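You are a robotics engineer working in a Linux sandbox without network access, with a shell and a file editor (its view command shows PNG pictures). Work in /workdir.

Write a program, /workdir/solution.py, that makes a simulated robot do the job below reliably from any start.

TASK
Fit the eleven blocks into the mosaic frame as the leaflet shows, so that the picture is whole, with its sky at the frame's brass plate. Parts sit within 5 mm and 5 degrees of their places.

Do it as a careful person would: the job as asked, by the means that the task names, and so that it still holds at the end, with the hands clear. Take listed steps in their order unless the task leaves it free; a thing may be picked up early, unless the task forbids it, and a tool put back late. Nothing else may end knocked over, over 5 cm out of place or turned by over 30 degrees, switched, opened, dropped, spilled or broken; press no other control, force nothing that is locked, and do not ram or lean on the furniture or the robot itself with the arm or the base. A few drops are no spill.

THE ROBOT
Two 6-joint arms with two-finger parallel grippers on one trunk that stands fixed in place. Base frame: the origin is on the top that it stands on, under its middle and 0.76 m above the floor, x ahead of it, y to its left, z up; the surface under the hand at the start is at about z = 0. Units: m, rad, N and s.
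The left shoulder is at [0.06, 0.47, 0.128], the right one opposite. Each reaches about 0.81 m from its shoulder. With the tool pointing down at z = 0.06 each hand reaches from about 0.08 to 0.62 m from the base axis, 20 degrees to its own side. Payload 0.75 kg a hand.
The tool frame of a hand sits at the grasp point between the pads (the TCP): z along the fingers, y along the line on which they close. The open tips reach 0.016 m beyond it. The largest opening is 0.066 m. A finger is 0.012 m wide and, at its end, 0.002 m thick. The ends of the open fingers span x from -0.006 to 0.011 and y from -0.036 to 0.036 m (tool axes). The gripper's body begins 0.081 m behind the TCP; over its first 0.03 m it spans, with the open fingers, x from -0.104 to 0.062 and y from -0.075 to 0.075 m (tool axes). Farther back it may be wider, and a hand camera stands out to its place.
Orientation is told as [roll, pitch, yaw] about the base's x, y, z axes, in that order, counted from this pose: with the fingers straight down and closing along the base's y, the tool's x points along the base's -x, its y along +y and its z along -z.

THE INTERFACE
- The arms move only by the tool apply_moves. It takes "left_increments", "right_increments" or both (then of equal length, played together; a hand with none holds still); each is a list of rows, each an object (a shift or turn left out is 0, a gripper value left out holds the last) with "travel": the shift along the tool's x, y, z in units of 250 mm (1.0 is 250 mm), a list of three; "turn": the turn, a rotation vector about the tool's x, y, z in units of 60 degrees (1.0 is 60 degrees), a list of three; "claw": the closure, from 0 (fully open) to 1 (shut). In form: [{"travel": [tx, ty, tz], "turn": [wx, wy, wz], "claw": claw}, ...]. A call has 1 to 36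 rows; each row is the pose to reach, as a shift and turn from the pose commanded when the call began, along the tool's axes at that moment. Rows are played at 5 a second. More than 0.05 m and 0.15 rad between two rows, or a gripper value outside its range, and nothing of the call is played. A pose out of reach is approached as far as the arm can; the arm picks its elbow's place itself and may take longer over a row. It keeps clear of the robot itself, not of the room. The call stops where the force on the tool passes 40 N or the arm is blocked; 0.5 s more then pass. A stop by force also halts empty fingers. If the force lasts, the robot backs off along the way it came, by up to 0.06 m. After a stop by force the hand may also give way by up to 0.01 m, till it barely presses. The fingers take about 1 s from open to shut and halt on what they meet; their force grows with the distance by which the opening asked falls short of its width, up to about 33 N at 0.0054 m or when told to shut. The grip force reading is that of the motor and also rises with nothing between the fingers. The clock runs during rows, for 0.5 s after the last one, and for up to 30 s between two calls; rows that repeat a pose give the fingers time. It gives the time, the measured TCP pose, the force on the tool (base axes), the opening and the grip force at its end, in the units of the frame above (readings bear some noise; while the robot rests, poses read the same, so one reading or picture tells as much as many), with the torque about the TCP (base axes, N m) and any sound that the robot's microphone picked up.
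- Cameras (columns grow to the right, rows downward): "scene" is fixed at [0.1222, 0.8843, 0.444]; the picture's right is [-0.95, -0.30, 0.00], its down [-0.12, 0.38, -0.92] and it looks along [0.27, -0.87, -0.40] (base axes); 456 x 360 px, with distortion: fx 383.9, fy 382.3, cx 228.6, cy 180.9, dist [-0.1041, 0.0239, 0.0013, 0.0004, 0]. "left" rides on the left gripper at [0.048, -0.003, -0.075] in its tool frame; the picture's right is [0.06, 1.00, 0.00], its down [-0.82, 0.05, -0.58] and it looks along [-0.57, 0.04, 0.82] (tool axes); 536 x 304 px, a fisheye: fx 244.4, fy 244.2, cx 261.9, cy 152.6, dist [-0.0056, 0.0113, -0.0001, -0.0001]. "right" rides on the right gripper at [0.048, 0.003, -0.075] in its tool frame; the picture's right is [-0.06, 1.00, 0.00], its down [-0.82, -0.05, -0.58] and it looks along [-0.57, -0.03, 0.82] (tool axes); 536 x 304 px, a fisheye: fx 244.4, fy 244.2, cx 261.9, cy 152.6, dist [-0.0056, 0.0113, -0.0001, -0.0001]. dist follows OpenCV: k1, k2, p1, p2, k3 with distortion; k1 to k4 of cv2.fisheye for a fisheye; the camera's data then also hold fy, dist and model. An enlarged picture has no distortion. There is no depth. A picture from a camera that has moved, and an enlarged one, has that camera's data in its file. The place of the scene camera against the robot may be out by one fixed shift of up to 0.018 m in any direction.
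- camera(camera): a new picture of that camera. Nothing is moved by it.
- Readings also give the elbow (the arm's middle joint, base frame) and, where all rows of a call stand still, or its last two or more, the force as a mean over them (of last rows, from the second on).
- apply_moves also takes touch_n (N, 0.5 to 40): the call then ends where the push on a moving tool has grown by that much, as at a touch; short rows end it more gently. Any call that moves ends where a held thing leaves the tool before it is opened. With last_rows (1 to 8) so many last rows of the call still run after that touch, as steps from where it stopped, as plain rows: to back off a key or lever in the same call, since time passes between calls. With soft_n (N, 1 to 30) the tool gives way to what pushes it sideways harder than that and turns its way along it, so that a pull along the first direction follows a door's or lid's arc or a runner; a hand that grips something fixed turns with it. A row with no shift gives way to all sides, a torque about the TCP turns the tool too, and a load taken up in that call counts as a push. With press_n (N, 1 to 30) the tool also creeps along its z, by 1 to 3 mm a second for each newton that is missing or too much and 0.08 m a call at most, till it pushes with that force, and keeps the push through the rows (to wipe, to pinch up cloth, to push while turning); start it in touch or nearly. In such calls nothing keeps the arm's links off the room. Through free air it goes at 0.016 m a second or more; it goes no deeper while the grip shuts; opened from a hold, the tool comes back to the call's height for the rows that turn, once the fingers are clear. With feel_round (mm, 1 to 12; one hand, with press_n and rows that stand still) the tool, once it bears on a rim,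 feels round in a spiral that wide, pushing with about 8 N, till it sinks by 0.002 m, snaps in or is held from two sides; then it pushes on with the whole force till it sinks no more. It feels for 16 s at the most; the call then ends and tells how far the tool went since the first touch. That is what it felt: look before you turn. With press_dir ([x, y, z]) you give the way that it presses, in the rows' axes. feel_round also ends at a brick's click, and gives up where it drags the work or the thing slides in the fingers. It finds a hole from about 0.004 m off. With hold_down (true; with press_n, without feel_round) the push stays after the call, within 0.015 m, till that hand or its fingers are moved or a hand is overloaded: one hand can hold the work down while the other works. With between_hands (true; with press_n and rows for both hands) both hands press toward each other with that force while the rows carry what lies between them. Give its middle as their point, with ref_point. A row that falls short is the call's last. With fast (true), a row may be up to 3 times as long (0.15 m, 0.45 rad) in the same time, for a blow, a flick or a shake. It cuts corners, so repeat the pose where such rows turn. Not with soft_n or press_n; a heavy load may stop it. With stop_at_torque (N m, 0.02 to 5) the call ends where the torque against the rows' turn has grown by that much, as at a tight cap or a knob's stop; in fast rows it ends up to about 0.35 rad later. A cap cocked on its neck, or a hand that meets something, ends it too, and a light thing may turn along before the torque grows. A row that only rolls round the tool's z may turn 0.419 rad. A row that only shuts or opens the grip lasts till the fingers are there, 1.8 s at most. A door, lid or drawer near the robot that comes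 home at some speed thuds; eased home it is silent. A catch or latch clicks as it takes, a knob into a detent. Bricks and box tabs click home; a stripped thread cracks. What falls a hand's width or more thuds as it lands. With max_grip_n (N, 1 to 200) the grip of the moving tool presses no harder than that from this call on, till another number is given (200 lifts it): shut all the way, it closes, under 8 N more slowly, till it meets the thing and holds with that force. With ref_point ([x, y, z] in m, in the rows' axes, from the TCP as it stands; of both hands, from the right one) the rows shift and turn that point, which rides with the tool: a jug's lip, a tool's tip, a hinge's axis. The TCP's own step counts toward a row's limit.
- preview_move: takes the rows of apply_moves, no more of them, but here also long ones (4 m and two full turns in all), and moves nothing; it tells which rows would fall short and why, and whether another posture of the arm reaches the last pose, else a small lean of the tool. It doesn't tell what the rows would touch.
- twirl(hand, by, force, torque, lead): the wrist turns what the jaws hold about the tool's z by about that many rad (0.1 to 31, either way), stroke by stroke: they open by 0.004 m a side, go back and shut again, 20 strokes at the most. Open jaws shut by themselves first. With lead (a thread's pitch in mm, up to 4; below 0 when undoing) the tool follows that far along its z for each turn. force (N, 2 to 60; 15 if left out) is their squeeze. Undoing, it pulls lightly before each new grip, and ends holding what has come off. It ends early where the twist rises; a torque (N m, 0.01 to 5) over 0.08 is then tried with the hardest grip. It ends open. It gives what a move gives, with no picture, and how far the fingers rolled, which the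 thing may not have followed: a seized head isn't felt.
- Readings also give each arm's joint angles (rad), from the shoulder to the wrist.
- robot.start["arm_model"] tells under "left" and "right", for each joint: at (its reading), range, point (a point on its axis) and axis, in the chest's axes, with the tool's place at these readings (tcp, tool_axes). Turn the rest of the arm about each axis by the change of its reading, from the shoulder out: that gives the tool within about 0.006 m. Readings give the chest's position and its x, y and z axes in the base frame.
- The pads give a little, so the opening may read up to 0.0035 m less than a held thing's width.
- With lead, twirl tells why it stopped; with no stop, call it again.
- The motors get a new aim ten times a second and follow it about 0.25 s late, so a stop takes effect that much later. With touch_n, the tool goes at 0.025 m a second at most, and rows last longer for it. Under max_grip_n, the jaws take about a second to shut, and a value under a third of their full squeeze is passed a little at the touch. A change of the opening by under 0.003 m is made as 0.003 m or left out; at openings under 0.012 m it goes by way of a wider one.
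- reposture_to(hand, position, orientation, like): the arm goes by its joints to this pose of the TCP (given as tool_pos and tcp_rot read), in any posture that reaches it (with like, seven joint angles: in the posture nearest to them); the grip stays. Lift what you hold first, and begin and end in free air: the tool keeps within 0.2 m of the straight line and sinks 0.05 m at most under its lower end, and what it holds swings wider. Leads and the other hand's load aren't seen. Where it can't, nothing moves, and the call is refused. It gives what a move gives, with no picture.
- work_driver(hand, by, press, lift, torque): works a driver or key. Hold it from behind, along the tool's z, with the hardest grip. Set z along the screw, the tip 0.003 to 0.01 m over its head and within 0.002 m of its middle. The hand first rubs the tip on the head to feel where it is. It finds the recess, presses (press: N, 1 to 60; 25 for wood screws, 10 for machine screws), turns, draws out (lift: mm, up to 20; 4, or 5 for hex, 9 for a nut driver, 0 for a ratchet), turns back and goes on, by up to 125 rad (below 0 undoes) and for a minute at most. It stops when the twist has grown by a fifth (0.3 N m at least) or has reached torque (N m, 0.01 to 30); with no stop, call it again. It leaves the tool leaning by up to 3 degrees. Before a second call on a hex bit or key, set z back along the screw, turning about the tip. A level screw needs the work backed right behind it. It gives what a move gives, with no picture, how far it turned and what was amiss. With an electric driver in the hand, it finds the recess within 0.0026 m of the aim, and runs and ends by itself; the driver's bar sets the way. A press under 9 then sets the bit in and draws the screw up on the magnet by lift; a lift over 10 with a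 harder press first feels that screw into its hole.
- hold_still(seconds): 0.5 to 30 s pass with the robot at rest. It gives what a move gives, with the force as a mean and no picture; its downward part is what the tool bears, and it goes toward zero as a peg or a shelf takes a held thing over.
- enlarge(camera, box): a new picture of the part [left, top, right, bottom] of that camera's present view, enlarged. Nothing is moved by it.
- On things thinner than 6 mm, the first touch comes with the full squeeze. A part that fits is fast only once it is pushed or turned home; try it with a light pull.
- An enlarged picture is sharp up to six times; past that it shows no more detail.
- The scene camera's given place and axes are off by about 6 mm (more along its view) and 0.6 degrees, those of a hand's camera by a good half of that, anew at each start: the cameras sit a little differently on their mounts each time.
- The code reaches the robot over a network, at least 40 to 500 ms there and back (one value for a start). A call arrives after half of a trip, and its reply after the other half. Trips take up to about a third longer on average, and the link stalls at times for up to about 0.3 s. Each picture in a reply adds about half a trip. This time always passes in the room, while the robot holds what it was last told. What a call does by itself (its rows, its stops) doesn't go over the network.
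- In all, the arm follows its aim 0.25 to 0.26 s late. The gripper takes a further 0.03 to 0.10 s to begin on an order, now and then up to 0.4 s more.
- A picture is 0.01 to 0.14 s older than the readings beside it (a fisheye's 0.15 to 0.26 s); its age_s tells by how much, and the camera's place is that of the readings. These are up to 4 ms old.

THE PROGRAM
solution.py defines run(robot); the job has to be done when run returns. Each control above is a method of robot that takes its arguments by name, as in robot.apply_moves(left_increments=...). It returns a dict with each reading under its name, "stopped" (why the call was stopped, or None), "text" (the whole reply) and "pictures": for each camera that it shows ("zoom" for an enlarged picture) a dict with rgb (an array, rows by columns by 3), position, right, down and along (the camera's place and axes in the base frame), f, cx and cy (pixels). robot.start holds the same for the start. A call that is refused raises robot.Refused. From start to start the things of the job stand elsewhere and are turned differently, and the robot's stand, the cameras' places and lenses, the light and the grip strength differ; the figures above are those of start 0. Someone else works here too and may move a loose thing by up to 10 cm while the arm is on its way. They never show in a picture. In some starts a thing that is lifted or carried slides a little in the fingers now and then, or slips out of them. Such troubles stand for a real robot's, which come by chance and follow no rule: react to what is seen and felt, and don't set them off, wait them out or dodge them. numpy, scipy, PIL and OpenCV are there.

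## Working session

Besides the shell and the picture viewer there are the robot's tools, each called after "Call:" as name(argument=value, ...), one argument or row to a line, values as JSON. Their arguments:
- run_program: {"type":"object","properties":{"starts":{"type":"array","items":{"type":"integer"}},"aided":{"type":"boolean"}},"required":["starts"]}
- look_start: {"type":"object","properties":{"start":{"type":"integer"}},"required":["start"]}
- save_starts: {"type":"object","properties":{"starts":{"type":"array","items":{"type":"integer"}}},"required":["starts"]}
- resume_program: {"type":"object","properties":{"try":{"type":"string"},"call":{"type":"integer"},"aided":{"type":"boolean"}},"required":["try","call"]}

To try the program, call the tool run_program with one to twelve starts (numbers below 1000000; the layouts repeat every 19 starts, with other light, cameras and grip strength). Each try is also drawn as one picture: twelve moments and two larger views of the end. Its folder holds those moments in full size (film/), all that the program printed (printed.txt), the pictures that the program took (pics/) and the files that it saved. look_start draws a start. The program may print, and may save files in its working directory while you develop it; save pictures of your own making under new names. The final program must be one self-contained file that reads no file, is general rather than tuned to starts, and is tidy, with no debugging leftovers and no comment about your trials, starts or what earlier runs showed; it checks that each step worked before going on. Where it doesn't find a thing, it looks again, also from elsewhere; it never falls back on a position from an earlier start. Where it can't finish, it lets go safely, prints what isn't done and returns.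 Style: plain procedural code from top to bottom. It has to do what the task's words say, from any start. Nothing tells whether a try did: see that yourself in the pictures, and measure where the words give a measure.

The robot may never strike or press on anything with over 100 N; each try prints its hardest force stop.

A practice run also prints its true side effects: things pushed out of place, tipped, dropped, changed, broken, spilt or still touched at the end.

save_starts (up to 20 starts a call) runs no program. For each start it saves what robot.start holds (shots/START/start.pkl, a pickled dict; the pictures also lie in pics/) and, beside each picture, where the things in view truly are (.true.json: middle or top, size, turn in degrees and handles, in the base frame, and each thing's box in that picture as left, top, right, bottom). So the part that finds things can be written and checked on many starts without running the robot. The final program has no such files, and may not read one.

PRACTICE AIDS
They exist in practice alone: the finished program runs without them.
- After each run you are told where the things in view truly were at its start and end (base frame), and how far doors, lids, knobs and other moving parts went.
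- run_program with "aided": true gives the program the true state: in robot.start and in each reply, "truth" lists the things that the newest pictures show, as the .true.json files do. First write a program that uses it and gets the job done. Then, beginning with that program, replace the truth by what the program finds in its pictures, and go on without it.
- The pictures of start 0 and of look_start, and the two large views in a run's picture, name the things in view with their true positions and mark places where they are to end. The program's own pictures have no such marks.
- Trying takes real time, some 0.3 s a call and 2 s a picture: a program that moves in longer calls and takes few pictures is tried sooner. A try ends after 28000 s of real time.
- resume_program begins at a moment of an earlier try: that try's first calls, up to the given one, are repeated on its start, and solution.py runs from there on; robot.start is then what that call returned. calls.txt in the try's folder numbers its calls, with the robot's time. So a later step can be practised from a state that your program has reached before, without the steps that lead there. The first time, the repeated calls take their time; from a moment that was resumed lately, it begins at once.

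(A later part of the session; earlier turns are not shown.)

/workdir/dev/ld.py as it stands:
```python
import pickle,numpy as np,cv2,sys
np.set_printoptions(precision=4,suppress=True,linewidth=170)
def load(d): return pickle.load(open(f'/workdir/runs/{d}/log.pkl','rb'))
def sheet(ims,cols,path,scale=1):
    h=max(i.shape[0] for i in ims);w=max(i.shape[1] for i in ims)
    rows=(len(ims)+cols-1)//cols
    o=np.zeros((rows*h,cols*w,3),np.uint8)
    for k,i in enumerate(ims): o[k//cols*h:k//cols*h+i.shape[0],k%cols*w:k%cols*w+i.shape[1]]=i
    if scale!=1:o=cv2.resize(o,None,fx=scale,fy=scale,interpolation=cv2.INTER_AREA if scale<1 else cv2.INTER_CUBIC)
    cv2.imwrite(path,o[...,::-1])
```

```bash
cd /workdir; cat src/b_models.py src/c_vision.py
```

```text
# ---------------------------------------------------------------- what things look like

WOOD, SIDE, CLOTH = (205, 165, 110), (110, 82, 48), (150, 172, 160)
FLOOR, RIM, WALL, BRASS = (195, 155, 100), (105, 68, 50), (70, 42, 22), (160, 120, 30)
PRINT, BORDER, FOOT, PLATE = range(4)
RASTER = 6  # pixels per millimetre


def disc(x, y, radius):
    angles = np.linspace(0, 2 * np.pi, 72, endpoint=False)
    return np.c_[x + radius * np.cos(angles), y + radius * np.sin(angles)]


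def strip(x0, y0, x1, y1, half, pointed=False):
    """A bar between two points, or a leaf if it is pointed."""
    t = np.linspace(0, 1, 21)[:, None]
    way = np.array([x1 - x0, y1 - y0])
    side = half * np.array([way[1], -way[0]]) / np.hypot(*way)
    if pointed:
        side = side * np.sin(np.pi * (0.0001 + 0.9998 * t) ** 0.84)
    spine = [x0, y0] + t * way
    return np.vstack([spine + side, (spine - side)[::-1]])


def hill(level, swell, crest, period):
    x = np.linspace(0, 196, 99)
    return np.vstack([np.c_[x, level - swell * np.cos(2 * np.pi * (x - crest) / period)], [[196, 168], [0, 168]]])


def flower(x, y, spread, petal, eye, count, colour, eye_colour):
    petals = [(disc(x + spread * np.sin(a), y - spread * np.cos(a), petal), colour)
              for a in np.arange(count) * 2 * np.pi / count]
    return petals + [(disc(x, y, spread), colour), (disc(x, y, eye), eye_colour)]


def picture_shapes():
    """The leaflet's picture as coloured polygons, in millimetres from its top left corner."""
    yellow, orange, white, pink, dark = (240, 205, 50), (230, 145, 25), (238, 235, 225), (225, 110, 160), (35, 90, 42)
    shapes = [(hill(117.6, 0, 0, 1), (180, 205, 228)), (hill(120.96, 5.87, 97.9, 151.1), (140, 180, 85)),
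              (hill(144.43, 4.21, 27.7, 108.6), (75, 145, 65))]
    shapes += [(strip(29.38, 38.57, 29.38 + 31.72 * np.cos(a), 38.57 + 31.72 * np.sin(a), 3.09, True), yellow)
               for a in np.arange(12) * np.pi / 6] + [(disc(29.38, 38.57, 14.74), orange)]
    branch = (84.3, 17.45, 121.41, 26.86, 160.55, 28.54, 196, 16.94)
    shapes += [(strip(*branch[i:i + 4], 1.2), (105, 70, 40)) for i in (0, 2, 4)]
    shapes += [(strip(*leaf, 5.57, True), (45, 120, 50)) for leaf in (
        (86.02, 17.69, 60.91, 15.43), (107.71, 23.61, 89.69, 41.5), (123.63, 26.87, 114.58, 2.74),
        (156.84, 28.45, 143.97, 6.48), (176.41, 23.65, 182.94, 48.14))]
    for i, (x, y) in enumerate((
            (151.81, 50.21), (160.43, 39.39), (142.22, 43.35), (164.59, 52.47), (170.02, 69.84), (145.03, 68.22),
            (136.58, 59.26), (154.8, 62.22), (131.1, 71.28), (158.67, 73.42), (146.29, 81.18))):
        shapes += [(disc(x, y, 6.5), (140, 25, 45) if i in (0, 1, 10) else (205, 30, 35)),
                   (disc(x - 2.13, y - 2.17, 1.47), (240, 160, 145))]
    shapes += [(strip(70.54, 92, 74.53, 126.18, 1.5), dark), (strip(74.53, 126.18, 68.59, 168, 1.5), dark),
               (strip(71.37, 151.04, 37.51, 131.56, 8.6, True), dark),
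               (strip(72.7, 142.71, 108.11, 126.34, 8.6, True), dark)]
    shapes += flower(70.56, 89.03, 18.26, 11.76, 8.94, 5, (45, 70, 165), yellow)
    shapes += flower(19.62, 117.73, 7.36, 4.73, 3.64, 5, pink, white)
    shapes += flower(174.45, 127.71, 7.36, 4.73, 3.64, 5, pink, white)
    shapes += flower(133.19, 141.11, 8.52, 5.58, 4.14, 6, white, orange)
    return shapes + [(rectangle(*band), (150, 35, 45)) for band in (
        (-5, 5.75, -5, 175), (190.4, 200, -5, 175), (-5, 200, -5, 5.75), (-5, 200, 162.35, 175))]


def paint(shapes):
    v = np.arange(168 * RASTER) / RASTER
    sky = np.stack([np.interp(v, [0, 60, 118], c) for c in ((110, 180, 220), (160, 200, 222), (210, 220, 210))], -1)
    image = np.repeat(sky[:, None], 196 * RASTER, 1).astype(np.uint8)
    for polygon, colour in shapes:
        cv2.fillPoly(image, [np.int32(polygon * RASTER * 16)], colour, cv2.LINE_8, 4)
    return image.astype(np.float32)


def printed(image, points):
    """The picture's colour at points in the mosaic's axes."""
    u, v = points[..., 0] / MM + 98, 84 - points[..., 1] / MM
    return image[np.clip(v * RASTER + 0.5, 0, image.shape[0] - 1).astype(int),
                 np.clip(u * RASTER + 0.5, 0, image.shape[1] - 1).astype(int)]


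def edges(points, ways, left, right, group, facing=(-99, 99), grain=(0, 1)):
    """Edge points, one to a row, with the step of colour from their left to their right.

    An edge counts only while the wall on its right faces the camera by the given
    slopes, and while the search compares colours the given distances apart.
    """
    left, right = np.asarray(left, float), np.asarray(right, float)
    step = (right - left) / ((right + left) / 2 + 40)
    step = step / (np.linalg.norm(step, axis=-1, keepdims=True) + 1e-9)
    columns = (points, ways, step, [group], facing, grain)
    return np.hstack([np.broadcast_to(c, (len(points), np.shape(c)[-1])) for c in columns])


def ring(polygon, z, step, *args, **kwargs):
    points, ways = walk(polygon, step)
    return edges(at_height(points, z), at_height(ways, 0), *args, **kwargs)


def block_edges(image, shapes):
    """For each block, the edges of its print, of its top's border and of its foot."""
    points, ways = (np.vstack(part) for part in zip(*(walk(polygon, 1.0) for polygon, _ in shapes)))
    points, ways = (points - [98, 84]) * [MM, -MM], ways * [1, -1]
    right = ways[:, ::-1] * [MM, -MM]
    inner, outer = printed(image, points - 0.35 * right), printed(image, points + 0.35 * right)
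    clean = np.abs(inner - outer).sum(1) > 60
    for along in (-0.5 * MM, 0, 0.5 * MM):
        clean &= np.abs(printed(image, points - right + along * ways) - inner).sum(1) < 15
        clean &= np.abs(printed(image, points + right + along * ways) - outer).sum(1) < 15
    models = {}
    for key in NAMES:
        middle, body = home(key)[:2, 3], np.float32(outline(key, 2 * MM) / MM)
        own = [i for i in np.nonzero(clean)[0]
               if cv2.pointPolygonTest(body, tuple((points[i] - middle) / MM), False) > 0]
        parts = [edges(at_height(points[own] - middle, 0), at_height(ways[own], 0), inner[own], outer[own], PRINT)]
        fine = 0.9 * MM
        for inset, beyond, facing, grain in ((1.07, WOOD, (-99, 99), (0, fine)), (0.8, SIDE, (0.1, 99), (fine, 1)),
                                             (0.7, CLOTH, (-99, 0.1), (fine, 1))):
            border, border_ways = walk(outline(key, inset * MM), MM)
            within = printed(image, border + middle + border_ways[:, ::-1] * [-MM, MM])
            parts.append(edges(at_height(border, 0), at_height(border_ways, 0), within, beyond, BORDER, facing, grain))
        models[key] = np.vstack(parts + [ring(outline(key), -THICK, 2 * MM, SIDE, CLOTH, FOOT, (0.15, 99))])
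    return models


def frame_edges():
    """The frame's edges in the mosaic's axes."""
    def box(x, y):
        return rectangle(-x, x, -y, y) * MM
    outside, step = (170, 165, 130), 2 * MM
    parts = [ring(box(112.5, 98.4), RIM_Z, step, RIM, outside, BORDER, (-99, -0.02)),
             ring(box(112.5, 98.5), RIM_Z, step, RIM, WALL, BORDER, (0.1, 99), (0, 2 * MM)),
             ring(box(98.3, 84.5), RIM_Z, step, FLOOR, RIM, BORDER, (0.03, 99)),
             ring(box(98.75, 84.75), RIM_Z, step, WALL, RIM, BORDER, (-99, -0.1), (0, 2 * MM)),
             ring(box(98.1, 84.05), FLOOR_Z, step, FLOOR, WALL, FOOT, (-99, -0.1)),
             ring(box(112.5, 98.4), FLOOR_Z - 8 * MM, step, WALL, outside, FOOT, (0.1, 99), (2 * MM, 1))]
    return np.vstack(parts + [ring(rectangle(x, x + 40.9, 87.8, 96) * MM, RIM_Z + 0.5 * MM, step, BRASS, RIM, PLATE)
                              for x in (-50, 9.1)])


def finger_edges(width):
    """The fingers' outline in the tool's axes."""
    parts = []
    for side in (1, -1):
        for start, end in (((7.6, -0.1, 16.4), (-0.3, -0.1, 16.5)), ((-2, 0.1, 14.5), (-10.25, 2.4, -8.5)),
                           ((13.64, 12.84, -8.6), (8.84, 2.28, 15.4))):
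            points = (np.linspace(start, end, 24) * MM + [0, width / 2, 0]) * [1, side, 1]
            way = (points[-1] - points[0]) * side
            parts.append(edges(points, way / np.linalg.norm(way), (40, 40, 40), (170, 150, 120), BORDER))
    return np.vstack(parts)


def finger_hulls(width):
    """Points round each finger in the tool's axes."""
    corners = np.array([(x, y, z) for z, xs, ys in ((16.5, (-1.3, 8.7), (0, 2)), (-30, (-18, 19), (3, 22)),
                                                    (-50, (-24, 27), (4, 28))) for x in xs for y in ys]) * MM
    return [(corners + [0, width / 2, 0]) * [1, side, 1] for side in (1, -1)]


SHAPES = picture_shapes()
PICTURE = paint(SHAPES)
EDGES = dict(block_edges(PICTURE, SHAPES), frame=frame_edges())
CELLS = {key: cells(key) for key in NAMES}


# ---------------------------------------------------------------- finding things in a picture

FREE = np.array([0.02, 0.02, 0.02, 0.3, 0.3, 0.3])
FIXED = np.full(6, 1e-6)


def new_view(picture, camera):
    image = picture["rgb"].astype(np.float32)
    return SimpleNamespace(image=image, blurred={0: image}, f=picture["f"], camera=camera,
                           centre=np.array([picture["cx"], picture["cy"]]),
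                           hidden=np.zeros(image.shape[:2], np.uint8))


def project(view, seen):
    """Pixels of points given in the camera's axes."""
    return seen[..., :2] / np.maximum(seen[..., 2:], 0.005) * view.f + view.centre


def hide_fingers(view, mount, width):
    for hull in finger_hulls(width):
        cv2.fillPoly(view.hidden, [cv2.convexHull(np.int32(project(view, carry(inv(mount), hull))))], 1)
    view.hidden = cv2.dilate(view.hidden, np.ones((7, 7), np.uint8))


def in_sight(view, pixels):
    height, width = view.hidden.shape
    u, v = np.clip(pixels[..., 0], 0, width - 1).astype(int), np.clip(pixels[..., 1], 0, height - 1).astype(int)
    return (u > 3) & (v > 3) & (u < width - 4) & (v < height - 4) & (view.hidden[v, u] == 0)


def behind(eye, points, key, place):
    """Which of the points the block hides from the eye."""
    eye, points = carry(inv(place), eye), carry(inv(place), points)
    hidden = np.zeros(len(points), bool)
    for z in (0, -0.008, -0.016):
        spots = eye[:2] + (points[:, :2] - eye[:2]) * ((z - eye[2]) / (points[:, 2:] - eye[2] - 1e-9))
        inside = (np.abs(spots[:, None] - CELLS[key]).max(2) < CELL / 2 + 0.5 * MM).any(1)
        hidden |= inside & (points[:, 2] < z - 0.003)
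    return hidden


def match_edges(view, camera, place, model, reach, others):
    """Look across each visible edge of the model, up to reach pixels, for its step of colour."""
    relative = inv(camera) @ place
    span = max(2.0, reach / 3)
    model = model[::int(np.clip(reach / 3, 1, 3))]
    points, ways = model[:, :3], model[:, 3:6]
    seen, sight = carry(relative, points), inv(relative)[:3, 3] - points
    facing = (sight[:, 0] * ways[:, 1] - sight[:, 1] * ways[:, 0]) / (sight[:, 2] + 1e-9)
    pixels = project(view, seen)
    along = project(view, carry(relative, points + 1e-4 * ways)) - pixels
    along /= np.linalg.norm(along, axis=1, keepdims=True) + 1e-12
    grain = np.maximum(span * seen[:, 2] / view.f, 1e-5)
    due = (facing > model[:, 10]) & (facing <= model[:, 11]) & (grain > model[:, 12]) & (grain <= model[:, 13])
    use = np.nonzero(due & (seen[:, 2] > 0.02) & in_sight(view, pixels))[0]
    for key, other in others.items():
        use = use[~behind(camera[:3, 3], carry(place, points[use]), key, other)]
    found = SimpleNamespace(points=points[use], group=model[use, 9], share=len(use) / max(due.sum(), 1),
                            across=along[use, ::-1] * [-1, 1], target=pixels[use], good=np.zeros(len(use), bool))
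    if len(use):
        blur = int(reach / 7)
        if blur not in view.blurred:
            view.blurred[blur] = cv2.GaussianBlur(view.image, (0, 0), blur)
        count = int(np.ceil(4 * reach / span))
        offsets = np.arange(-count - 3, count + 4) * span / 4
        line = found.target[:, None] + found.across[:, None] * offsets[:, None]
        profile = sum(cv2.remap(view.blurred[blur], np.float32(line + k * along[use, None]), None, cv2.INTER_LINEAR,
                                borderMode=cv2.BORDER_REPLICATE) for k in (-0.8, 0.8)) / 2
        change = (profile[:, 4:] - profile[:, :-4]) / ((profile[:, 4:] + profile[:, :-4]) / 2 + 40)
        wanted = (change * model[use, None, 6:9]).sum(2)
        merit = (wanted - 0.5 * np.sqrt(np.maximum((change ** 2).sum(2) - wanted ** 2, 0)))[:, 1:-1]
        merit[(wanted[:, 1:-1] < wanted[:, 2:]) | (wanted[:, 1:-1] < wanted[:, :-2])] = 0
        offsets, rows = offsets[3:-3], np.arange(len(use))
        best = np.argmax(merit * (1 - 0.5 * (offsets / reach) ** 2), 1)
        before, peak, after = (wanted[rows, best + k] for k in range(3))
        between = np.clip((after - before) / np.maximum(2 * peak - before - after, 1e-6), -1, 1)
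        found.target = found.target + found.across * (offsets[best] + between * span / 8)[:, None]
        found.good = merit[rows, best] > 0.04
    return found


def misfit(view, camera, place, found):
    """Each edge point's distance from its match in pixels, and its gradient by the point's place."""
    seen = carry(inv(camera) @ place, found.points)
    error = ((found.target - project(view, seen)) * found.across).sum(1)
    slope = np.c_[found.across, -(found.across * seen[:, :2]).sum(1) / seen[:, 2]] * view.f / seen[:, 2:]
    return error, slope @ camera[:3, :3].T


def fit(view, places, slacks, reaches, camera_slack=FIXED, models=EDGES, covers={}):
    """Move the things and the camera, each within its slack, till the edges lie on the picture's.

    Gives the camera, the places and for each thing its support (the part of its
    visible edges that was found) and share (the part that is visible).
    """
    keys, camera, places, start = list(places), view.camera, dict(places), dict(places)
    stiffness = np.concatenate([camera_slack] + [slacks[key] for key in keys]) ** -2.0
    for reach in reaches:
        blocks = dict(covers, **{key: places[key] for key in keys if key in NAMES})
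        matches = {key: match_edges(view, camera, places[key], models[key], reach,
                                    {k: blocks[k] for k in blocks if k != key}) for key in keys}
        for scale in (reach / 2, reach / 3, reach / 4):
            normal = np.diag(stiffness)
            pull = stiffness * np.concatenate([gap(camera, view.camera)] + [gap(places[k], start[k]) for k in keys])
            for i, key in enumerate(keys):
                found = matches[key]
                error, slope = misfit(view, camera, places[key], found)
                points = carry(places[key], found.points)
                jacobian = np.c_[-slope, -np.cross(points - camera[:3, 3], slope),
                                 slope, np.cross(points - places[key][:3, 3], slope)]
                weight = found.good * np.array([1, 0.6, 0.3, 0.6])[found.group.astype(int)]
                weight = weight / (1 + (error / scale) ** 2) ** 2 / (reach / 2) ** 2
                index = np.r_[0:6, 6 * i + 6:6 * i + 12]
                normal[np.ix_(index, index)] += jacobian.T @ (jacobian * weight[:, None])
                pull[index] += jacobian.T @ (error * weight)
            steps = np.linalg.solve(normal, pull).reshape(-1, 6)
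            camera = nudged(camera, steps[0])
            places = {key: nudged(places[key], step) for key, step in zip(keys, steps[1:])}
    result = SimpleNamespace(camera=camera, places=places, support={}, share={},
                             spread=np.sqrt(np.diag(np.linalg.inv(normal))).reshape(-1, 6))
    for key, found in matches.items():
        hit = found.good & (np.abs(misfit(view, camera, places[key], found)[0]) < max(0.8, reaches[-1] / 4))
        result.support[key] = [hit[found.group == g].sum() / (np.sum(found.group == g) + 4) for g in range(4)]
        result.share[key] = found.share
    return result


def colour_features(image):
    """Logarithms of colour ratios and, counting less, of brightness."""
    mix = np.float32([[1, -1, 0], [0.5, 0.5, -1], [0.2, 0.2, 0.2]])
    return np.log(np.float32(image) + 30) @ mix.T


def edge_features(features):
    """The direction of the edges, without regard to which side is the brighter."""
    gx, gy = cv2.Sobel(features, -1, 1, 0) / 8, cv2.Sobel(features, -1, 0, 1) / 8
    xx, yy, xy = (gx * gx).sum(2), (gy * gy).sum(2), (gx * gy).sum(2)
    return np.dstack([xx - yy, 2 * xy]) / (xx + yy + 0.03 ** 2)[..., None]


def top_view(view, middle, size, grain):
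    """The picture as seen from straight above on the level of middle, and where it is known."""
    axis = np.arange(-size, size, grain / 2) + grain / 4
    grid = np.dstack([*np.meshgrid(axis + middle[0], axis + middle[1]), np.full((len(axis),) * 2, middle[2])])
    pixels = project(view, carry(inv(view.camera), grid))
    image = cv2.remap(cv2.GaussianBlur(view.image, (0, 0), 0.8), np.float32(pixels), None, cv2.INTER_LINEAR,
                      borderMode=cv2.BORDER_REPLICATE)
    known = in_sight(view, pixels)
    if known.any():
        image[~known] = np.median(image[known], 0)
    image = cv2.resize(image, (len(axis) // 2,) * 2, interpolation=cv2.INTER_AREA)
    return colour_features(cv2.GaussianBlur(image, (0, 0), 0.7)), known[::2, ::2][:len(image), :len(image)]


def template(key, yaw, grain):
    """A turned thing from above: its colours, its mask and its outline."""
    half = np.linalg.norm(EDGES[key][:, :2], axis=1).max() // grain + 2
    axis = (np.arange(3 * (2 * half + 1)) - 3 * half - 1) * grain / 3
    points = np.dstack(np.meshgrid(axis, axis)) @ rot([0, 0, yaw])[:2, :2]
    if key == "frame":
        beyond = (np.abs(points) - [98.5 * MM, 84.5 * MM]).max(2)
        inside, image = beyond < 14 * MM, np.float32(np.where(beyond[..., None] < 0, FLOOR, RIM))
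    else:
        inside = (np.abs(points[:, :, None] - CELLS[key]).max(3) <= CELL / 2).any(2)
        image = printed(PICTURE, points + home(key)[:2, 3])
    image, inside = (cv2.GaussianBlur(np.float32(a), (0, 0), 2.2)[1::3, 1::3] for a in (image, inside))
    return colour_features(image), np.float32(inside > 0.8), edge_features(np.dstack([inside, inside]) * 0.25)


def guesses(view, key, middle, size, count):
    """The likeliest level places of a thing within a square round middle."""
    grain = (5 if key == "frame" else 2.5) * MM
    features, known = top_view(view, middle, size, grain)
    lines = edge_features(features)
    yaws = np.arange(36) * np.pi / 18
    scores = []
    for yaw in yaws:
        colours, mask, rim = template(key, yaw, grain)
        def spread(image, kernel):
            return cv2.filter2D(image, -1, kernel, borderType=cv2.BORDER_REPLICATE)
        mask /= mask.sum()
        mean = (colours * mask[..., None]).sum((0, 1))
        colours = colours - mean
        means = spread(features, mask)
        variance = np.maximum(spread((features ** 2).sum(2), mask) - (means ** 2).sum(2), 0)
        own = ((colours ** 2).sum(2) * mask).sum()
        shared = sum(spread(features[..., c], colours[..., c] * mask) for c in range(3))
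        outlined = sum(spread(lines[..., c], rim[..., c]) for c in range(2)) / np.linalg.norm(rim, axis=2).sum()
        scores.append(shared / np.sqrt(own * (variance + 0.15 * own)) + 0.7 * outlined
                      - 0.6 * np.linalg.norm(means - mean, axis=2))
    scores = np.where(known, scores, -9)
    places = []
    for _ in range(count):
        turn, row, column = np.unravel_index(np.argmax(scores), scores.shape)
        places.append(pose(middle + np.r_[(np.array([column, row]) + 0.5) * grain - size, 0], [0, 0, yaws[turn]]))
        scores[np.arange(turn - 2, turn + 3) % 36, max(row - 3, 0):row + 4, max(column - 3, 0):column + 4] = -9
    return places


def likeness(view, camera, key, place, covers):
    """How well the colours on the block's top agree with its part of the picture, up to 1."""
    spots = (CELLS[key][:, None] + np.mgrid[-12:13:2, -12:13:2].reshape(2, -1).T * MM).reshape(-1, 2)
    points = carry(place, at_height(spots, 0))
    pixels = project(view, carry(inv(camera), points))
    use = in_sight(view, pixels)
    for other in covers:
        use &= ~behind(camera[:3, 3], points, other, covers[other])
    if use.sum() < 50:
        return 0
    seen = colour_features(cv2.remap(view.image, np.float32(pixels[None, use]), None, cv2.INTER_LINEAR)[0])
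    known = colour_features(printed(PICTURE, spots[use] + home(key)[:2, 3]))
    cast = np.linalg.norm(seen.mean(0) - known.mean(0))
    seen, known = seen - seen.mean(0), known - known.mean(0)
    return (seen * known).sum() / np.sqrt((seen ** 2).sum() * (known ** 2).sum() + 1e-6) - max(cast - 0.3, 0)


def block_score(view, result, key, covers):
    """How sure a fitted block is, up to 1; other things reach about 0.55."""
    support = result.support[key]
    alike = likeness(view, result.camera, key, result.places[key], covers)
    return (0.45 * support[PRINT] + 0.25 * support[BORDER] + 0.3 * alike) * min(1, 0.5 + result.share[key])


def track_block(view, key, place, slack=FREE, reach=0.007, covers={}):
    """Fit a block from a place that may be off by about reach; gives its place and a score up to 1."""
    pixels = reach * view.f / max(carry(inv(view.camera), place[:3, 3])[2], 0.05)
    reaches = np.r_[np.geomspace(max(pixels, 4), 3, 5), 2.5]
    result = fit(view, {key: place}, {key: slack}, reaches, covers=covers)
    place = result.places[key]
    return place, block_score(view, result, key, covers)


def find_block(view, key, middle, size, count=6):
    """The block's best place round middle, with its support."""
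    best = (None, 0)
    starts = guesses(view, key, middle, size, count)
    leans = [(0, 0, 0)] + [(0.35 * np.cos(a), 0.35 * np.sin(a), 0) for a in np.arange(4) * np.pi / 2]
    for lean in leans:
        for start in starts:
            place, support = track_block(view, key, start @ pose(turn=lean))
            if support > best[1] and 0.005 < place[2, 3] < 0.08 and tilt_of(place) < 0.9:
                best = (place, support)
            if best[1] > 0.75:
                return best
    return best


def find_frame(view, middle, size):
    """The frame's place with its brass plate to the north, or None."""
    results = [fit(view, {"frame": shifted(start, [0, 0, lift - middle[2]])}, {"frame": FREE * [1, 1, 1, 0.3, 0.3, 1]},
                   [24, 16, 12, 8, 6, 4, 3, 2.5])
               for start in guesses(view, "frame", middle, size, 4) for lift in (0, -0.015, 0.015)]
    place = max(results, key=lambda r: r.support["frame"][BORDER] * r.share["frame"]).places["frame"]
    either = [fit(view, {"frame": place @ pose(turn=[0, 0, yaw])}, {"frame": FREE}, [3, 2.5]) for yaw in (0, np.pi)]
    wrong, right = sorted(either, key=lambda r: r.support["frame"][PLATE])
    support = right.support["frame"]
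    if support[BORDER] > 0.6 and right.share["frame"] > 0.5 and support[PLATE] > wrong.support["frame"][PLATE] + 0.1:
        return right.places["frame"]
    return None


def find_mount(view, mount, width):
    """The camera's true place on the hand, from where it sees the fingers, or None."""
    view = SimpleNamespace(**dict(vars(view), camera=mount, hidden=0 * view.hidden))
    result = fit(view, {"fingers": np.eye(4)}, {"fingers": FIXED}, [30, 24, 16, 10, 6, 4, 3, 3],
                 np.array([0.003] * 3 + [0.004] * 3), {"fingers": finger_edges(width)})
    return result.camera if result.support["fingers"][BORDER] > 0.8 else None
```

```bash
cd /workdir; cat dev/base0.py dev/lib.py dev/lay.py; cat solution.py | tail -60
```

```text
import numpy as np, pickle, cv2, time
from scipy.spatial.transform import Rotation as Rot
R0=np.diag([-1.,1.,-1.])
def rv(v): return cv2.Rodrigues(np.asarray(v,float))[0]
def vr(R): return Rot.from_matrix(R).as_rotvec()
def pose(p,R):
    T=np.eye(4);T[:3,:3]=R;T[:3,3]=p;return T
def rpy(r,p,y): return Rot.from_euler('xyz',[r,p,y]).as_matrix()@R0
def fk(m,q):
    T=np.eye(4);J=[]
    for a,p,d in zip(m['axis'],m['point'],np.array(q)-m['at']):
        a=np.array(a,float);p=np.array(p)+[0,0,0.128]
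        n=np.linalg.norm(a)
        if n==0: continue
        a/=n
        J.append((T[:3,:3]@a,T[:3,:3]@p+T[:3,3]))
        R=rv(a*d);T=T@pose(p-R@p,R)
    U,_,V=np.linalg.svd(np.array(m['tool_axes']).T)
    T=T@pose(np.array(m['tcp'])+[0,0,0.128],U@V)
    return T,np.array([np.r_[np.cross(a,T[:3,3]-p),a] for a,p in J]).T
IDX=[0,1,3,4,5,6]
def ik(m,T,q):
    q=np.array(q,float)
    for i in range(40):
        F,J=fk(m,q);e=np.r_[T[:3,3]-F[:3,3],vr(T[:3,:3]@F[:3,:3].T)]
        if np.abs(e).max()<1e-7: break
        d=np.linalg.solve(J.T@J+1e-6*np.eye(6),J.T@e)
        q[IDX]+=d*min(1,0.4/np.abs(d).max())
    return q
CAM={'left':None,'right':None}
CMD={};LOG=[]
def keep(tag,r,**kw):
    LOG.append(dict(tag=tag,r=r,cmd={k:v.copy() for k,v in CMD.items()},**kw));return r
def reposture(robot,h,T):
    e=Rot.from_matrix(T[:3,:3]@R0).as_euler('xyz')
    r=robot.reposture_to(hand=h,position=T[:3,3].tolist(),orientation=e.tolist());CMD[h]=T.copy();return keep('rep',r,hand=h)
def rows_to(A,targets,step=0.04,turn=0.14):
    out=[];P=A
    for B in targets:
        w=vr(P[:3,:3].T@B[:3,:3]);d=B[:3,3]-P[:3,3]
        n=max(1,int(np.ceil(max(np.linalg.norm(d)/step,np.linalg.norm(w)/turn))))
        out+=[pose(P[:3,3]+d*k/n,P[:3,:3]@rv(w*k/n)) for k in range(1,n+1)];P=B
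    return out
def move(robot,h,targets,claw=None,tag='mv',step=0.04,**kw):
    P=rows_to(CMD[h],targets,step)
    while P:
        A=CMD[h];rows=[]
        for B in P[:20]:
            row={'travel':(A[:3,:3].T@(B[:3,3]-A[:3,3])/0.25).tolist(),'turn':(vr(A[:3,:3].T@B[:3,:3])/(np.pi/3)).tolist()}
            if claw is not None: row['claw']=claw
            rows.append(row)
        r=robot.apply_moves(**{h+'_increments':rows},**kw);CMD[h]=B.copy();P=P[20:]
        keep(tag,r,hand=h)
        if r['stopped']: print('STOP',r['stopped']);break
    return r
def read(r,h): return pose(r[h+'_tool_pos'],rpy(*r[h+'_tcp_rot']))
def campose(p): return pose(p['position'],np.array([p['right'],p['down'],p['along']]).T)
def zoom(robot,h,u,v,half,tag='zoom',**kw):
    p=robot.start['pictures'][h]
    def px(x,y):
        r=np.hypot(x,y)+1e-9;t=np.arctan(r);return p['cx']+p['f']*t*x/r,p['cy']+p['f']*t*y/r
    (l,y),(r,_)=px(u-half,v),px(u+half,v)
    y=np.clip((y+_)/2,2,302)
    return keep(tag,robot.enlarge(camera=h,box=[int(max(l,0)),int(y-2),int(min(r,536)),int(y+2)]),hand=h,**kw)
import pickle,time,sys,os,glob
for _f in sorted(glob.glob('/workdir/src/[a-d]_*.py')): exec(compile(open(_f).read(),_f,'exec'))
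from ld import load,sheet
def campose(p): return pose(p['position'],np.array([p['right'],p['down'],p['along']]).T)
def readpose(r,h): return pose(r[h+'_tool_pos'],Rotation.from_euler('xyz',r[h+'_tcp_rot']).as_matrix()@np.diag([-1.,1,-1]))
def draw(im,view,key,place,col,camera=None):
    camera=view.camera if camera is None else camera
    if key in NAMES: cv2.polylines(im,[np.int32(project(view,carry(inv(camera)@place,at_height(outline(key),0)))*16)],True,col,1,cv2.LINE_AA,4)
    else:
        for x,y in ((98.5,84.5),(112.5,98.5)):
            for a in project(view,carry(inv(camera)@place,at_height(walk(rectangle(-x,x,-y,y)*MM,.004)[0],RIM_Z))):cv2.circle(im,tuple(np.int32(np.clip(a,-9,999))),1,col,-1)
from boot1 import *
import json
def layout(s):
    T={}
    for c in ('scene','left','right'):
        for t in json.load(open(f'/workdir/shots/{s}/pics/000_{c}.true.json'))['things']:T[t['name']]=t
    return T
if __name__=='__main__':
  ims=[]
  for s in range(19):
    T=layout(s);fx,fy=T['mosaic frame']['centre'][:2]
    im=np.full((260,620,3),255,np.uint8);px=lambda p:np.int32(np.c_[310-np.array(p)[:,1]*480,260-np.array(p)[:,0]*480])
    def box(x0,x1,y0,y1,c):cv2.polylines(im,[px([[fx+x0,fy+y0],[fx+x1,fy+y0],[fx+x1,fy+y1],[fx+x0,fy+y1]])],True,c,1)
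    box(-.12,.12,-.4,.4,(0,150,0));box(-.0985,.0985,-.1125,.1125,(120,60,0));box(.14,.3,-.45,-.07,(0,0,0));box(.133,.3,-.03,.39,(100,100,100));box(.1,.14,-.345,-.327,(0,0,0));box(-.4,.3,-.62,-.7,(0,0,0))
    cv2.circle(im,tuple(px([[fx+.07,fy+.45]])[0]),15,(200,100,0))
    for y in (.47,-.47):cv2.circle(im,tuple(px([[.06,y]])[0]),48,(0,0,0));cv2.circle(im,tuple(px([[.06,y]])[0]),int(.57*480),(200,200,255))
    for n in NAME.values():
        t=T.get(n+' mosaic block')
        if not t:print(s,n,'missing');continue
        O=outline(n,.5)/1000@rv([0,0,np.radians(t['yaw'])])[:2,:2].T+t['centre'][:2]
        cv2.fillPoly(im,[px(O)],(255,80,80) if t['tilt']>3 else (120,160,255));cv2.putText(im,n[:2]+(str(t['tilt']) if t['tilt'] else ''),tuple(px([t['centre'][:2]])[0]-[10,-4]),0,.4,(0,0,0))
    cv2.putText(im,f'{s} {fx} {fy}',(270,250),0,.5,(0,0,0));ims.append(im)
  sheet(ims,3,'../v/a.png')
        if n==0: continue
        a/=n
        J.append((T[:3,:3]@a,T[:3,:3]@p+T[:3,3]))
        R=rv(a*d);T=T@pose(p-R@p,R)
    U,_,V=np.linalg.svd(np.array(m['tool_axes']).T)
    T=T@pose(np.array(m['tcp'])+[0,0,0.128],U@V)
    return T,np.array([np.r_[np.cross(a,T[:3,3]-p),a] for a,p in J]).T
IDX=[0,1,3,4,5,6]
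def ik(m,T,q):
    q=np.array(q,float)
    for i in range(40):
        F,J=fk(m,q);e=np.r_[T[:3,3]-F[:3,3],vr(T[:3,:3]@F[:3,:3].T)]
        if np.abs(e).max()<1e-7: break
        d=np.linalg.solve(J.T@J+1e-6*np.eye(6),J.T@e)
        q[IDX]+=d*min(1,0.4/np.abs(d).max())
    return q
CAM={'left':None,'right':None}
CMD={};LOG=[]
def keep(tag,r,**kw):
    LOG.append(dict(tag=tag,r=r,cmd={k:v.copy() for k,v in CMD.items()},**kw));return r
def reposture(robot,h,T):
    e=Rot.from_matrix(T[:3,:3]@R0).as_euler('xyz')
    r=robot.reposture_to(hand=h,position=T[:3,3].tolist(),orientation=e.tolist());CMD[h]=T.copy();return keep('rep',r,hand=h)
def rows_to(A,targets,step=0.04,turn=0.14):
    out=[];P=A
    for B in targets:
        w=vr(P[:3,:3].T@B[:3,:3]);d=B[:3,3]-P[:3,3]
        n=max(1,int(np.ceil(max(np.linalg.norm(d)/step,np.linalg.norm(w)/turn))))
        out+=[pose(P[:3,3]+d*k/n,P[:3,:3]@rv(w*k/n)) for k in range(1,n+1)];P=B
    return out
def move(robot,h,targets,claw=None,tag='mv',step=0.04,**kw):
    P=rows_to(CMD[h],targets,step)
    while P:
        A=CMD[h];rows=[]
        for B in P[:20]:
            row={'travel':(A[:3,:3].T@(B[:3,3]-A[:3,3])/0.25).tolist(),'turn':(vr(A[:3,:3].T@B[:3,:3])/(np.pi/3)).tolist()}
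            if claw is not None: row['claw']=claw
            rows.append(row)
        r=robot.apply_moves(**{h+'_increments':rows},**kw);CMD[h]=B.copy();P=P[20:]
        keep(tag,r,hand=h)
        if r['stopped']: print('STOP',r['stopped']);break
    return r
def read(r,h): return pose(r[h+'_tool_pos'],rpy(*r[h+'_tcp_rot']))
def campose(p): return pose(p['position'],np.array([p['right'],p['down'],p['along']]).T)
def zoom(robot,h,u,v,half,tag='zoom',**kw):
    p=robot.start['pictures'][h]
    def px(x,y):
        r=np.hypot(x,y)+1e-9;t=np.arctan(r);return p['cx']+p['f']*t*x/r,p['cy']+p['f']*t*y/r
    (l,y),(r,_)=px(u-half,v),px(u+half,v)
    y=np.clip((y+_)/2,2,302)
    return keep(tag,robot.enlarge(camera=h,box=[int(max(l,0)),int(y-2),int(min(r,536)),int(y+2)]),hand=h,**kw)
def run(robot):
    s=robot.start
    keep('start',s)
    h='left';reposture(robot,h,pose([0.30,0.33,0.17],R0))
    for o,c in (([0,0,0],0),([0,0,.35],1),([0,0,1.1],0),([0,0,1.9],0),([0,0,1.9],1),([0,0,0],0),([0,0,-1.2],0),([0,0,-2.0],0),([0,0,-2.8],0)):
        T=pose([0.30,0.33,0.17],rpy(*o));r=move(robot,h,[T,T,T,T,T],claw=c);p=s['pictures']['scene']
        x=(np.linalg.inv(campose(p))@T@[0,0,-0.10,1])[:3];u,v=x[:2]/x[2]*p['f']+[p['cx'],p['cy']]
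        keep('zoom',robot.enlarge(camera='scene',box=[int(max(u-110,0)),int(max(v-90,0)),int(u+110),int(v+90)]),hand=h,name='hand',tool=read(r,h))
    pickle.dump(LOG,open('log.pkl','wb'))
```

View /workdir/start0/pics/000_scene.png

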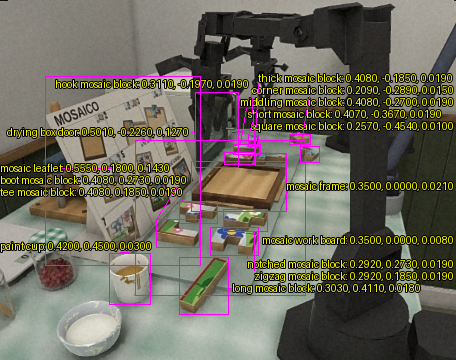

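```bash
cd /workdir/dev; python lay.py; cat ld.py t4.py t3.py t2.py; ls ../runs/008_start1; cat ../shots/0/pics/000_scene.true.json | head -c 2500
```

```text
import pickle,numpy as np,cv2,sys
np.set_printoptions(precision=4,suppress=True,linewidth=170)
def load(d): return pickle.load(open(f'/workdir/runs/{d}/log.pkl','rb'))
def sheet(ims,cols,path,scale=1):
    h=max(i.shape[0] for i in ims);w=max(i.shape[1] for i in ims)
    rows=(len(ims)+cols-1)//cols
    o=np.zeros((rows*h,cols*w,3),np.uint8)
    for k,i in enumerate(ims): o[k//cols*h:k//cols*h+i.shape[0],k%cols*w:k%cols*w+i.shape[1]]=i
    if scale!=1:o=cv2.resize(o,None,fx=scale,fy=scale,interpolation=cv2.INTER_AREA if scale<1 else cv2.INTER_CUBIC)
    cv2.imwrite(path,o[...,::-1])
from lib import *
ims=[]
for d in sys.argv[1:]:
    L=load(d);S=L[0]['r'];c=[t for t in S['truth'] if t['name']=='mosaic frame'][0]['centre'];n={'left':0,'right':0}
    for e in L:
        if e.get('name')!='frame':continue
        h=e['hand'];n[h]+=1
        if n[h]>2:continue
        p=e['r']['pictures']['zoom'];v=new_view(p,campose(p));mount=inv(readpose(S,h))@campose(S['pictures'][h]);t0=time.time()
        m2=find_mount(v,mount,.0661);hide_fingers(v,mount if m2 is None else m2,.0661)
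        F=find_frame(v,np.array([.33,-.03,.025]),.3);im=p['rgb'].copy();im[v.hidden>0]//=2
        if F is not None:
            draw(im,v,'frame',F,(0,255,0));r=fit(v,{'frame':F},{'frame':FREE},[2.5])
        print(d,h,None if m2 is None else (gap(mount,m2)*1000).round(1),None if F is None else (((F[:3,3]-[c[0],c[1],0])*1000).round(0),np.degrees(yaw_of(F)).round(1),np.round(r.support['frame'],2)),round(time.time()-t0,1));ims.append(im)
from lib import *
rows=pickle.load(open('t2_1.pkl','rb'))+pickle.load(open('t2_8.pkl','rb'));V={};LL={};out=[]
for s,i,k,ok,P in rows:
    if s not in LL:LL={s:load(f'008_start{s}')}
    if (s,i) not in V:
        L=LL[s];e=L[i];S=L[0]['r'];h=e['hand'];p=e['r']['pictures']['zoom'];v=new_view(p,campose(p));hide_fingers(v,inv(readpose(S,h))@campose(S['pictures'][h]),.066);V={(s,i):v}
    v=V[s,i];r=fit(v,{k:P},{k:FREE},[2.5]);out.append((ok,k,s,i,*r.groups[k][:3],r.share[k],likeness(v,v.camera,k,P,{}),P[2,3],tilt_of(P)))
A=np.array([o[4:] for o in out]);ok=np.array([o[0] for o in out]);vis=A[:,3]>.6
im=np.full((500,1500,3),255,np.uint8)
for a,o in zip(A[vis],ok[vis]):
    for j,(x,y) in enumerate(((0,1),(0,4),(1,4))):cv2.circle(im,(int(j*500+a[x]*480+10),int(490-max(a[y],0)*480)),3,(0,160,0) if o else (255,0,0),-1)
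sheet([im],1,'../v/a.png')
sc=np.sqrt(A[:,0]*A[:,1])*np.maximum(A[:,4],0)
for j in np.argsort(-sc*(~ok&vis))[:8]:print(out[j][:4],A[j].round(2),sc[j].round(2))
for j in np.argsort(sc+9*~(ok&vis))[:8]:print(out[j][:4],A[j].round(2),sc[j].round(2))
from lib import *
from lay import layout
rows=[]
for s in map(int,sys.argv[1:]):
    L=load(f'008_start{s}');S=L[0]['r'];TR=layout(s)
    fx,fy=TR['mosaic frame']['centre'][:2]
    for i,e in enumerate(L):
        if e.get('name') not in('near','far'):continue
        h=e['hand'];p=e['r']['pictures']['zoom'];v=new_view(p,campose(p));mount=inv(readpose(S,h))@campose(S['pictures'][h]);hide_fingers(v,mount,.066)
        mid=np.array([.3,fy+(.32 if h=='left' else -.32),.027])
        for k,n in NAMES.items():
            t=TR.get(n+' mosaic block')
            if not t:continue
            W=pose(np.array(t['centre'])+[0,0,.01],[0,0,np.radians(t['yaw'])])
            ok=lambda g:np.linalg.norm(g[:2,3]-W[:2,3])<.035 and abs(np.sin((yaw_of(g)-yaw_of(W))/2))<.2
            R=[track_block(v,k,g@pose(turn=l)) for g in guesses(v,k,mid,.23,5) for l in ((0,0,0),(.35,0,0),(0,.35,0),(-.35,0,0),(0,-.35,0))]
            good=sorted([r for r in R if ok(r[0])],key=lambda r:-r[1])[:1];bad=sorted([r for r in R if not ok(r[0])],key=lambda r:-r[1])[:3]
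            rows+=[(s,i,k,True,r[0]) for r in good]+[(s,i,k,False,r[0]) for r in bad]
pickle.dump(rows,open(f't2_{sys.argv[1]}.pkl','wb'))
calls.txt
film
film.png
log.pkl
pics
printed.txt
solution.py
{"time_s": 0.0, "things": [{"name": "square mosaic block", "centre": [0.257, -0.454, 0.01], "size": [0.055, 0.055, 0.02], "yaw": -144.0, "tilt": 0, "foot_top_z": [0.0, 0.02], "box": [289, 134, 310, 144]}, {"name": "short mosaic block", "centre": [0.407, -0.367, 0.019], "size": [0.027, 0.055, 0.02], "yaw": -175.0, "tilt": 0, "foot_top_z": [0.009, 0.029], "box": [248, 135, 258, 146]}, {"name": "middling mosaic block", "centre": [0.408, -0.27, 0.019], "size": [0.027, 0.083, 0.02], "yaw": 92.0, "tilt": 0, "foot_top_z": [0.009, 0.029], "box": [233, 144, 260, 154]}, {"name": "corner mosaic block", "centre": [0.209, -0.289, 0.015], "size": [0.055, 0.055, 0.02], "yaw": -18.0, "tilt": 11, "foot_top_z": [0.0, 0.03], "box": [300, 146, 319, 162]}, {"name": "hook mosaic block", "centre": [0.311, -0.197, 0.019], "size": [0.055, 0.083, 0.02], "yaw": -89.0, "tilt": 0, "foot_top_z": [0.009, 0.029], "box": [255, 153, 286, 165]}, {"name": "tee mosaic block", "centre": [0.408, 0.185, 0.019], "size": [0.055, 0.083, 0.02], "yaw": 89.0, "tilt": 0, "foot_top_z": [0.009, 0.029], "box": [179, 201, 217, 223]}, {"name": "notched mosaic block", "centre": [0.292, 0.273, 0.019], "size": [0.055, 0.083, 0.02], "yaw": -88.0, "tilt": 0, "foot_top_z": [0.009, 0.029], "box": [210, 227, 258, 255]}, {"name": "thick mosaic block", "centre": [0.408, -0.185, 0.019], "size": [0.055, 0.083, 0.02], "yaw": 91.0, "tilt": 0, "foot_top_z": [0.009, 0.029], "box": [224, 152, 254, 164]}, {"name": "long mosaic block", "centre": [0.303, 0.411, 0.018], "size": [0.111, 0.027, 0.02], "yaw": 78.0, "tilt": 8, "foot_top_z": [0.0, 0.035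], "box": [179, 257, 228, 314]}, {"name": "zigzag mosaic block", "centre": [0.292, 0.185, 0.019], "size": [0.055, 0.083, 0.02], "yaw": -92.0, "tilt": 0, "foot_top_z": [0.009, 0.029], "box": [223, 209, 267, 231]}, {"name": "boot mosaic block", "centre": [0.408, 0.273, 0.019], "size": [0.055, 0.083, 0.02], "yaw": 90.0, "tilt": 0, "foot_top_z": [0.009, 0.029], "box": [156, 219, 199, 247]}, {"name": "drying box door", "centre": [0.501, -0.226, 0.127], "handles": [[0.46, -0.336, 0.127]], "moves": "turns", "axis": [0.0, 0.0, -1.0], "pivot": [0.496, -0.082, 0.016], "now": 0.0, "shut_open": [0.0, 110.0], "box": [195, 92, 238, 167]}, {"name": "mosaic leaflet", "centre": [0.555, 0.18, 0.143], "size": [0.42, 0.145, 0.287], "yaw": -90.0, "tilt": 0, "foot_top_z": [0.0, 0.287], "box": [45, 76, 200, 265]}, {"name": "mosaic frame", "centre": [0.35, 0.0, 0.021], "size": [0.225, 0.197, 0.024], "yaw": -
```

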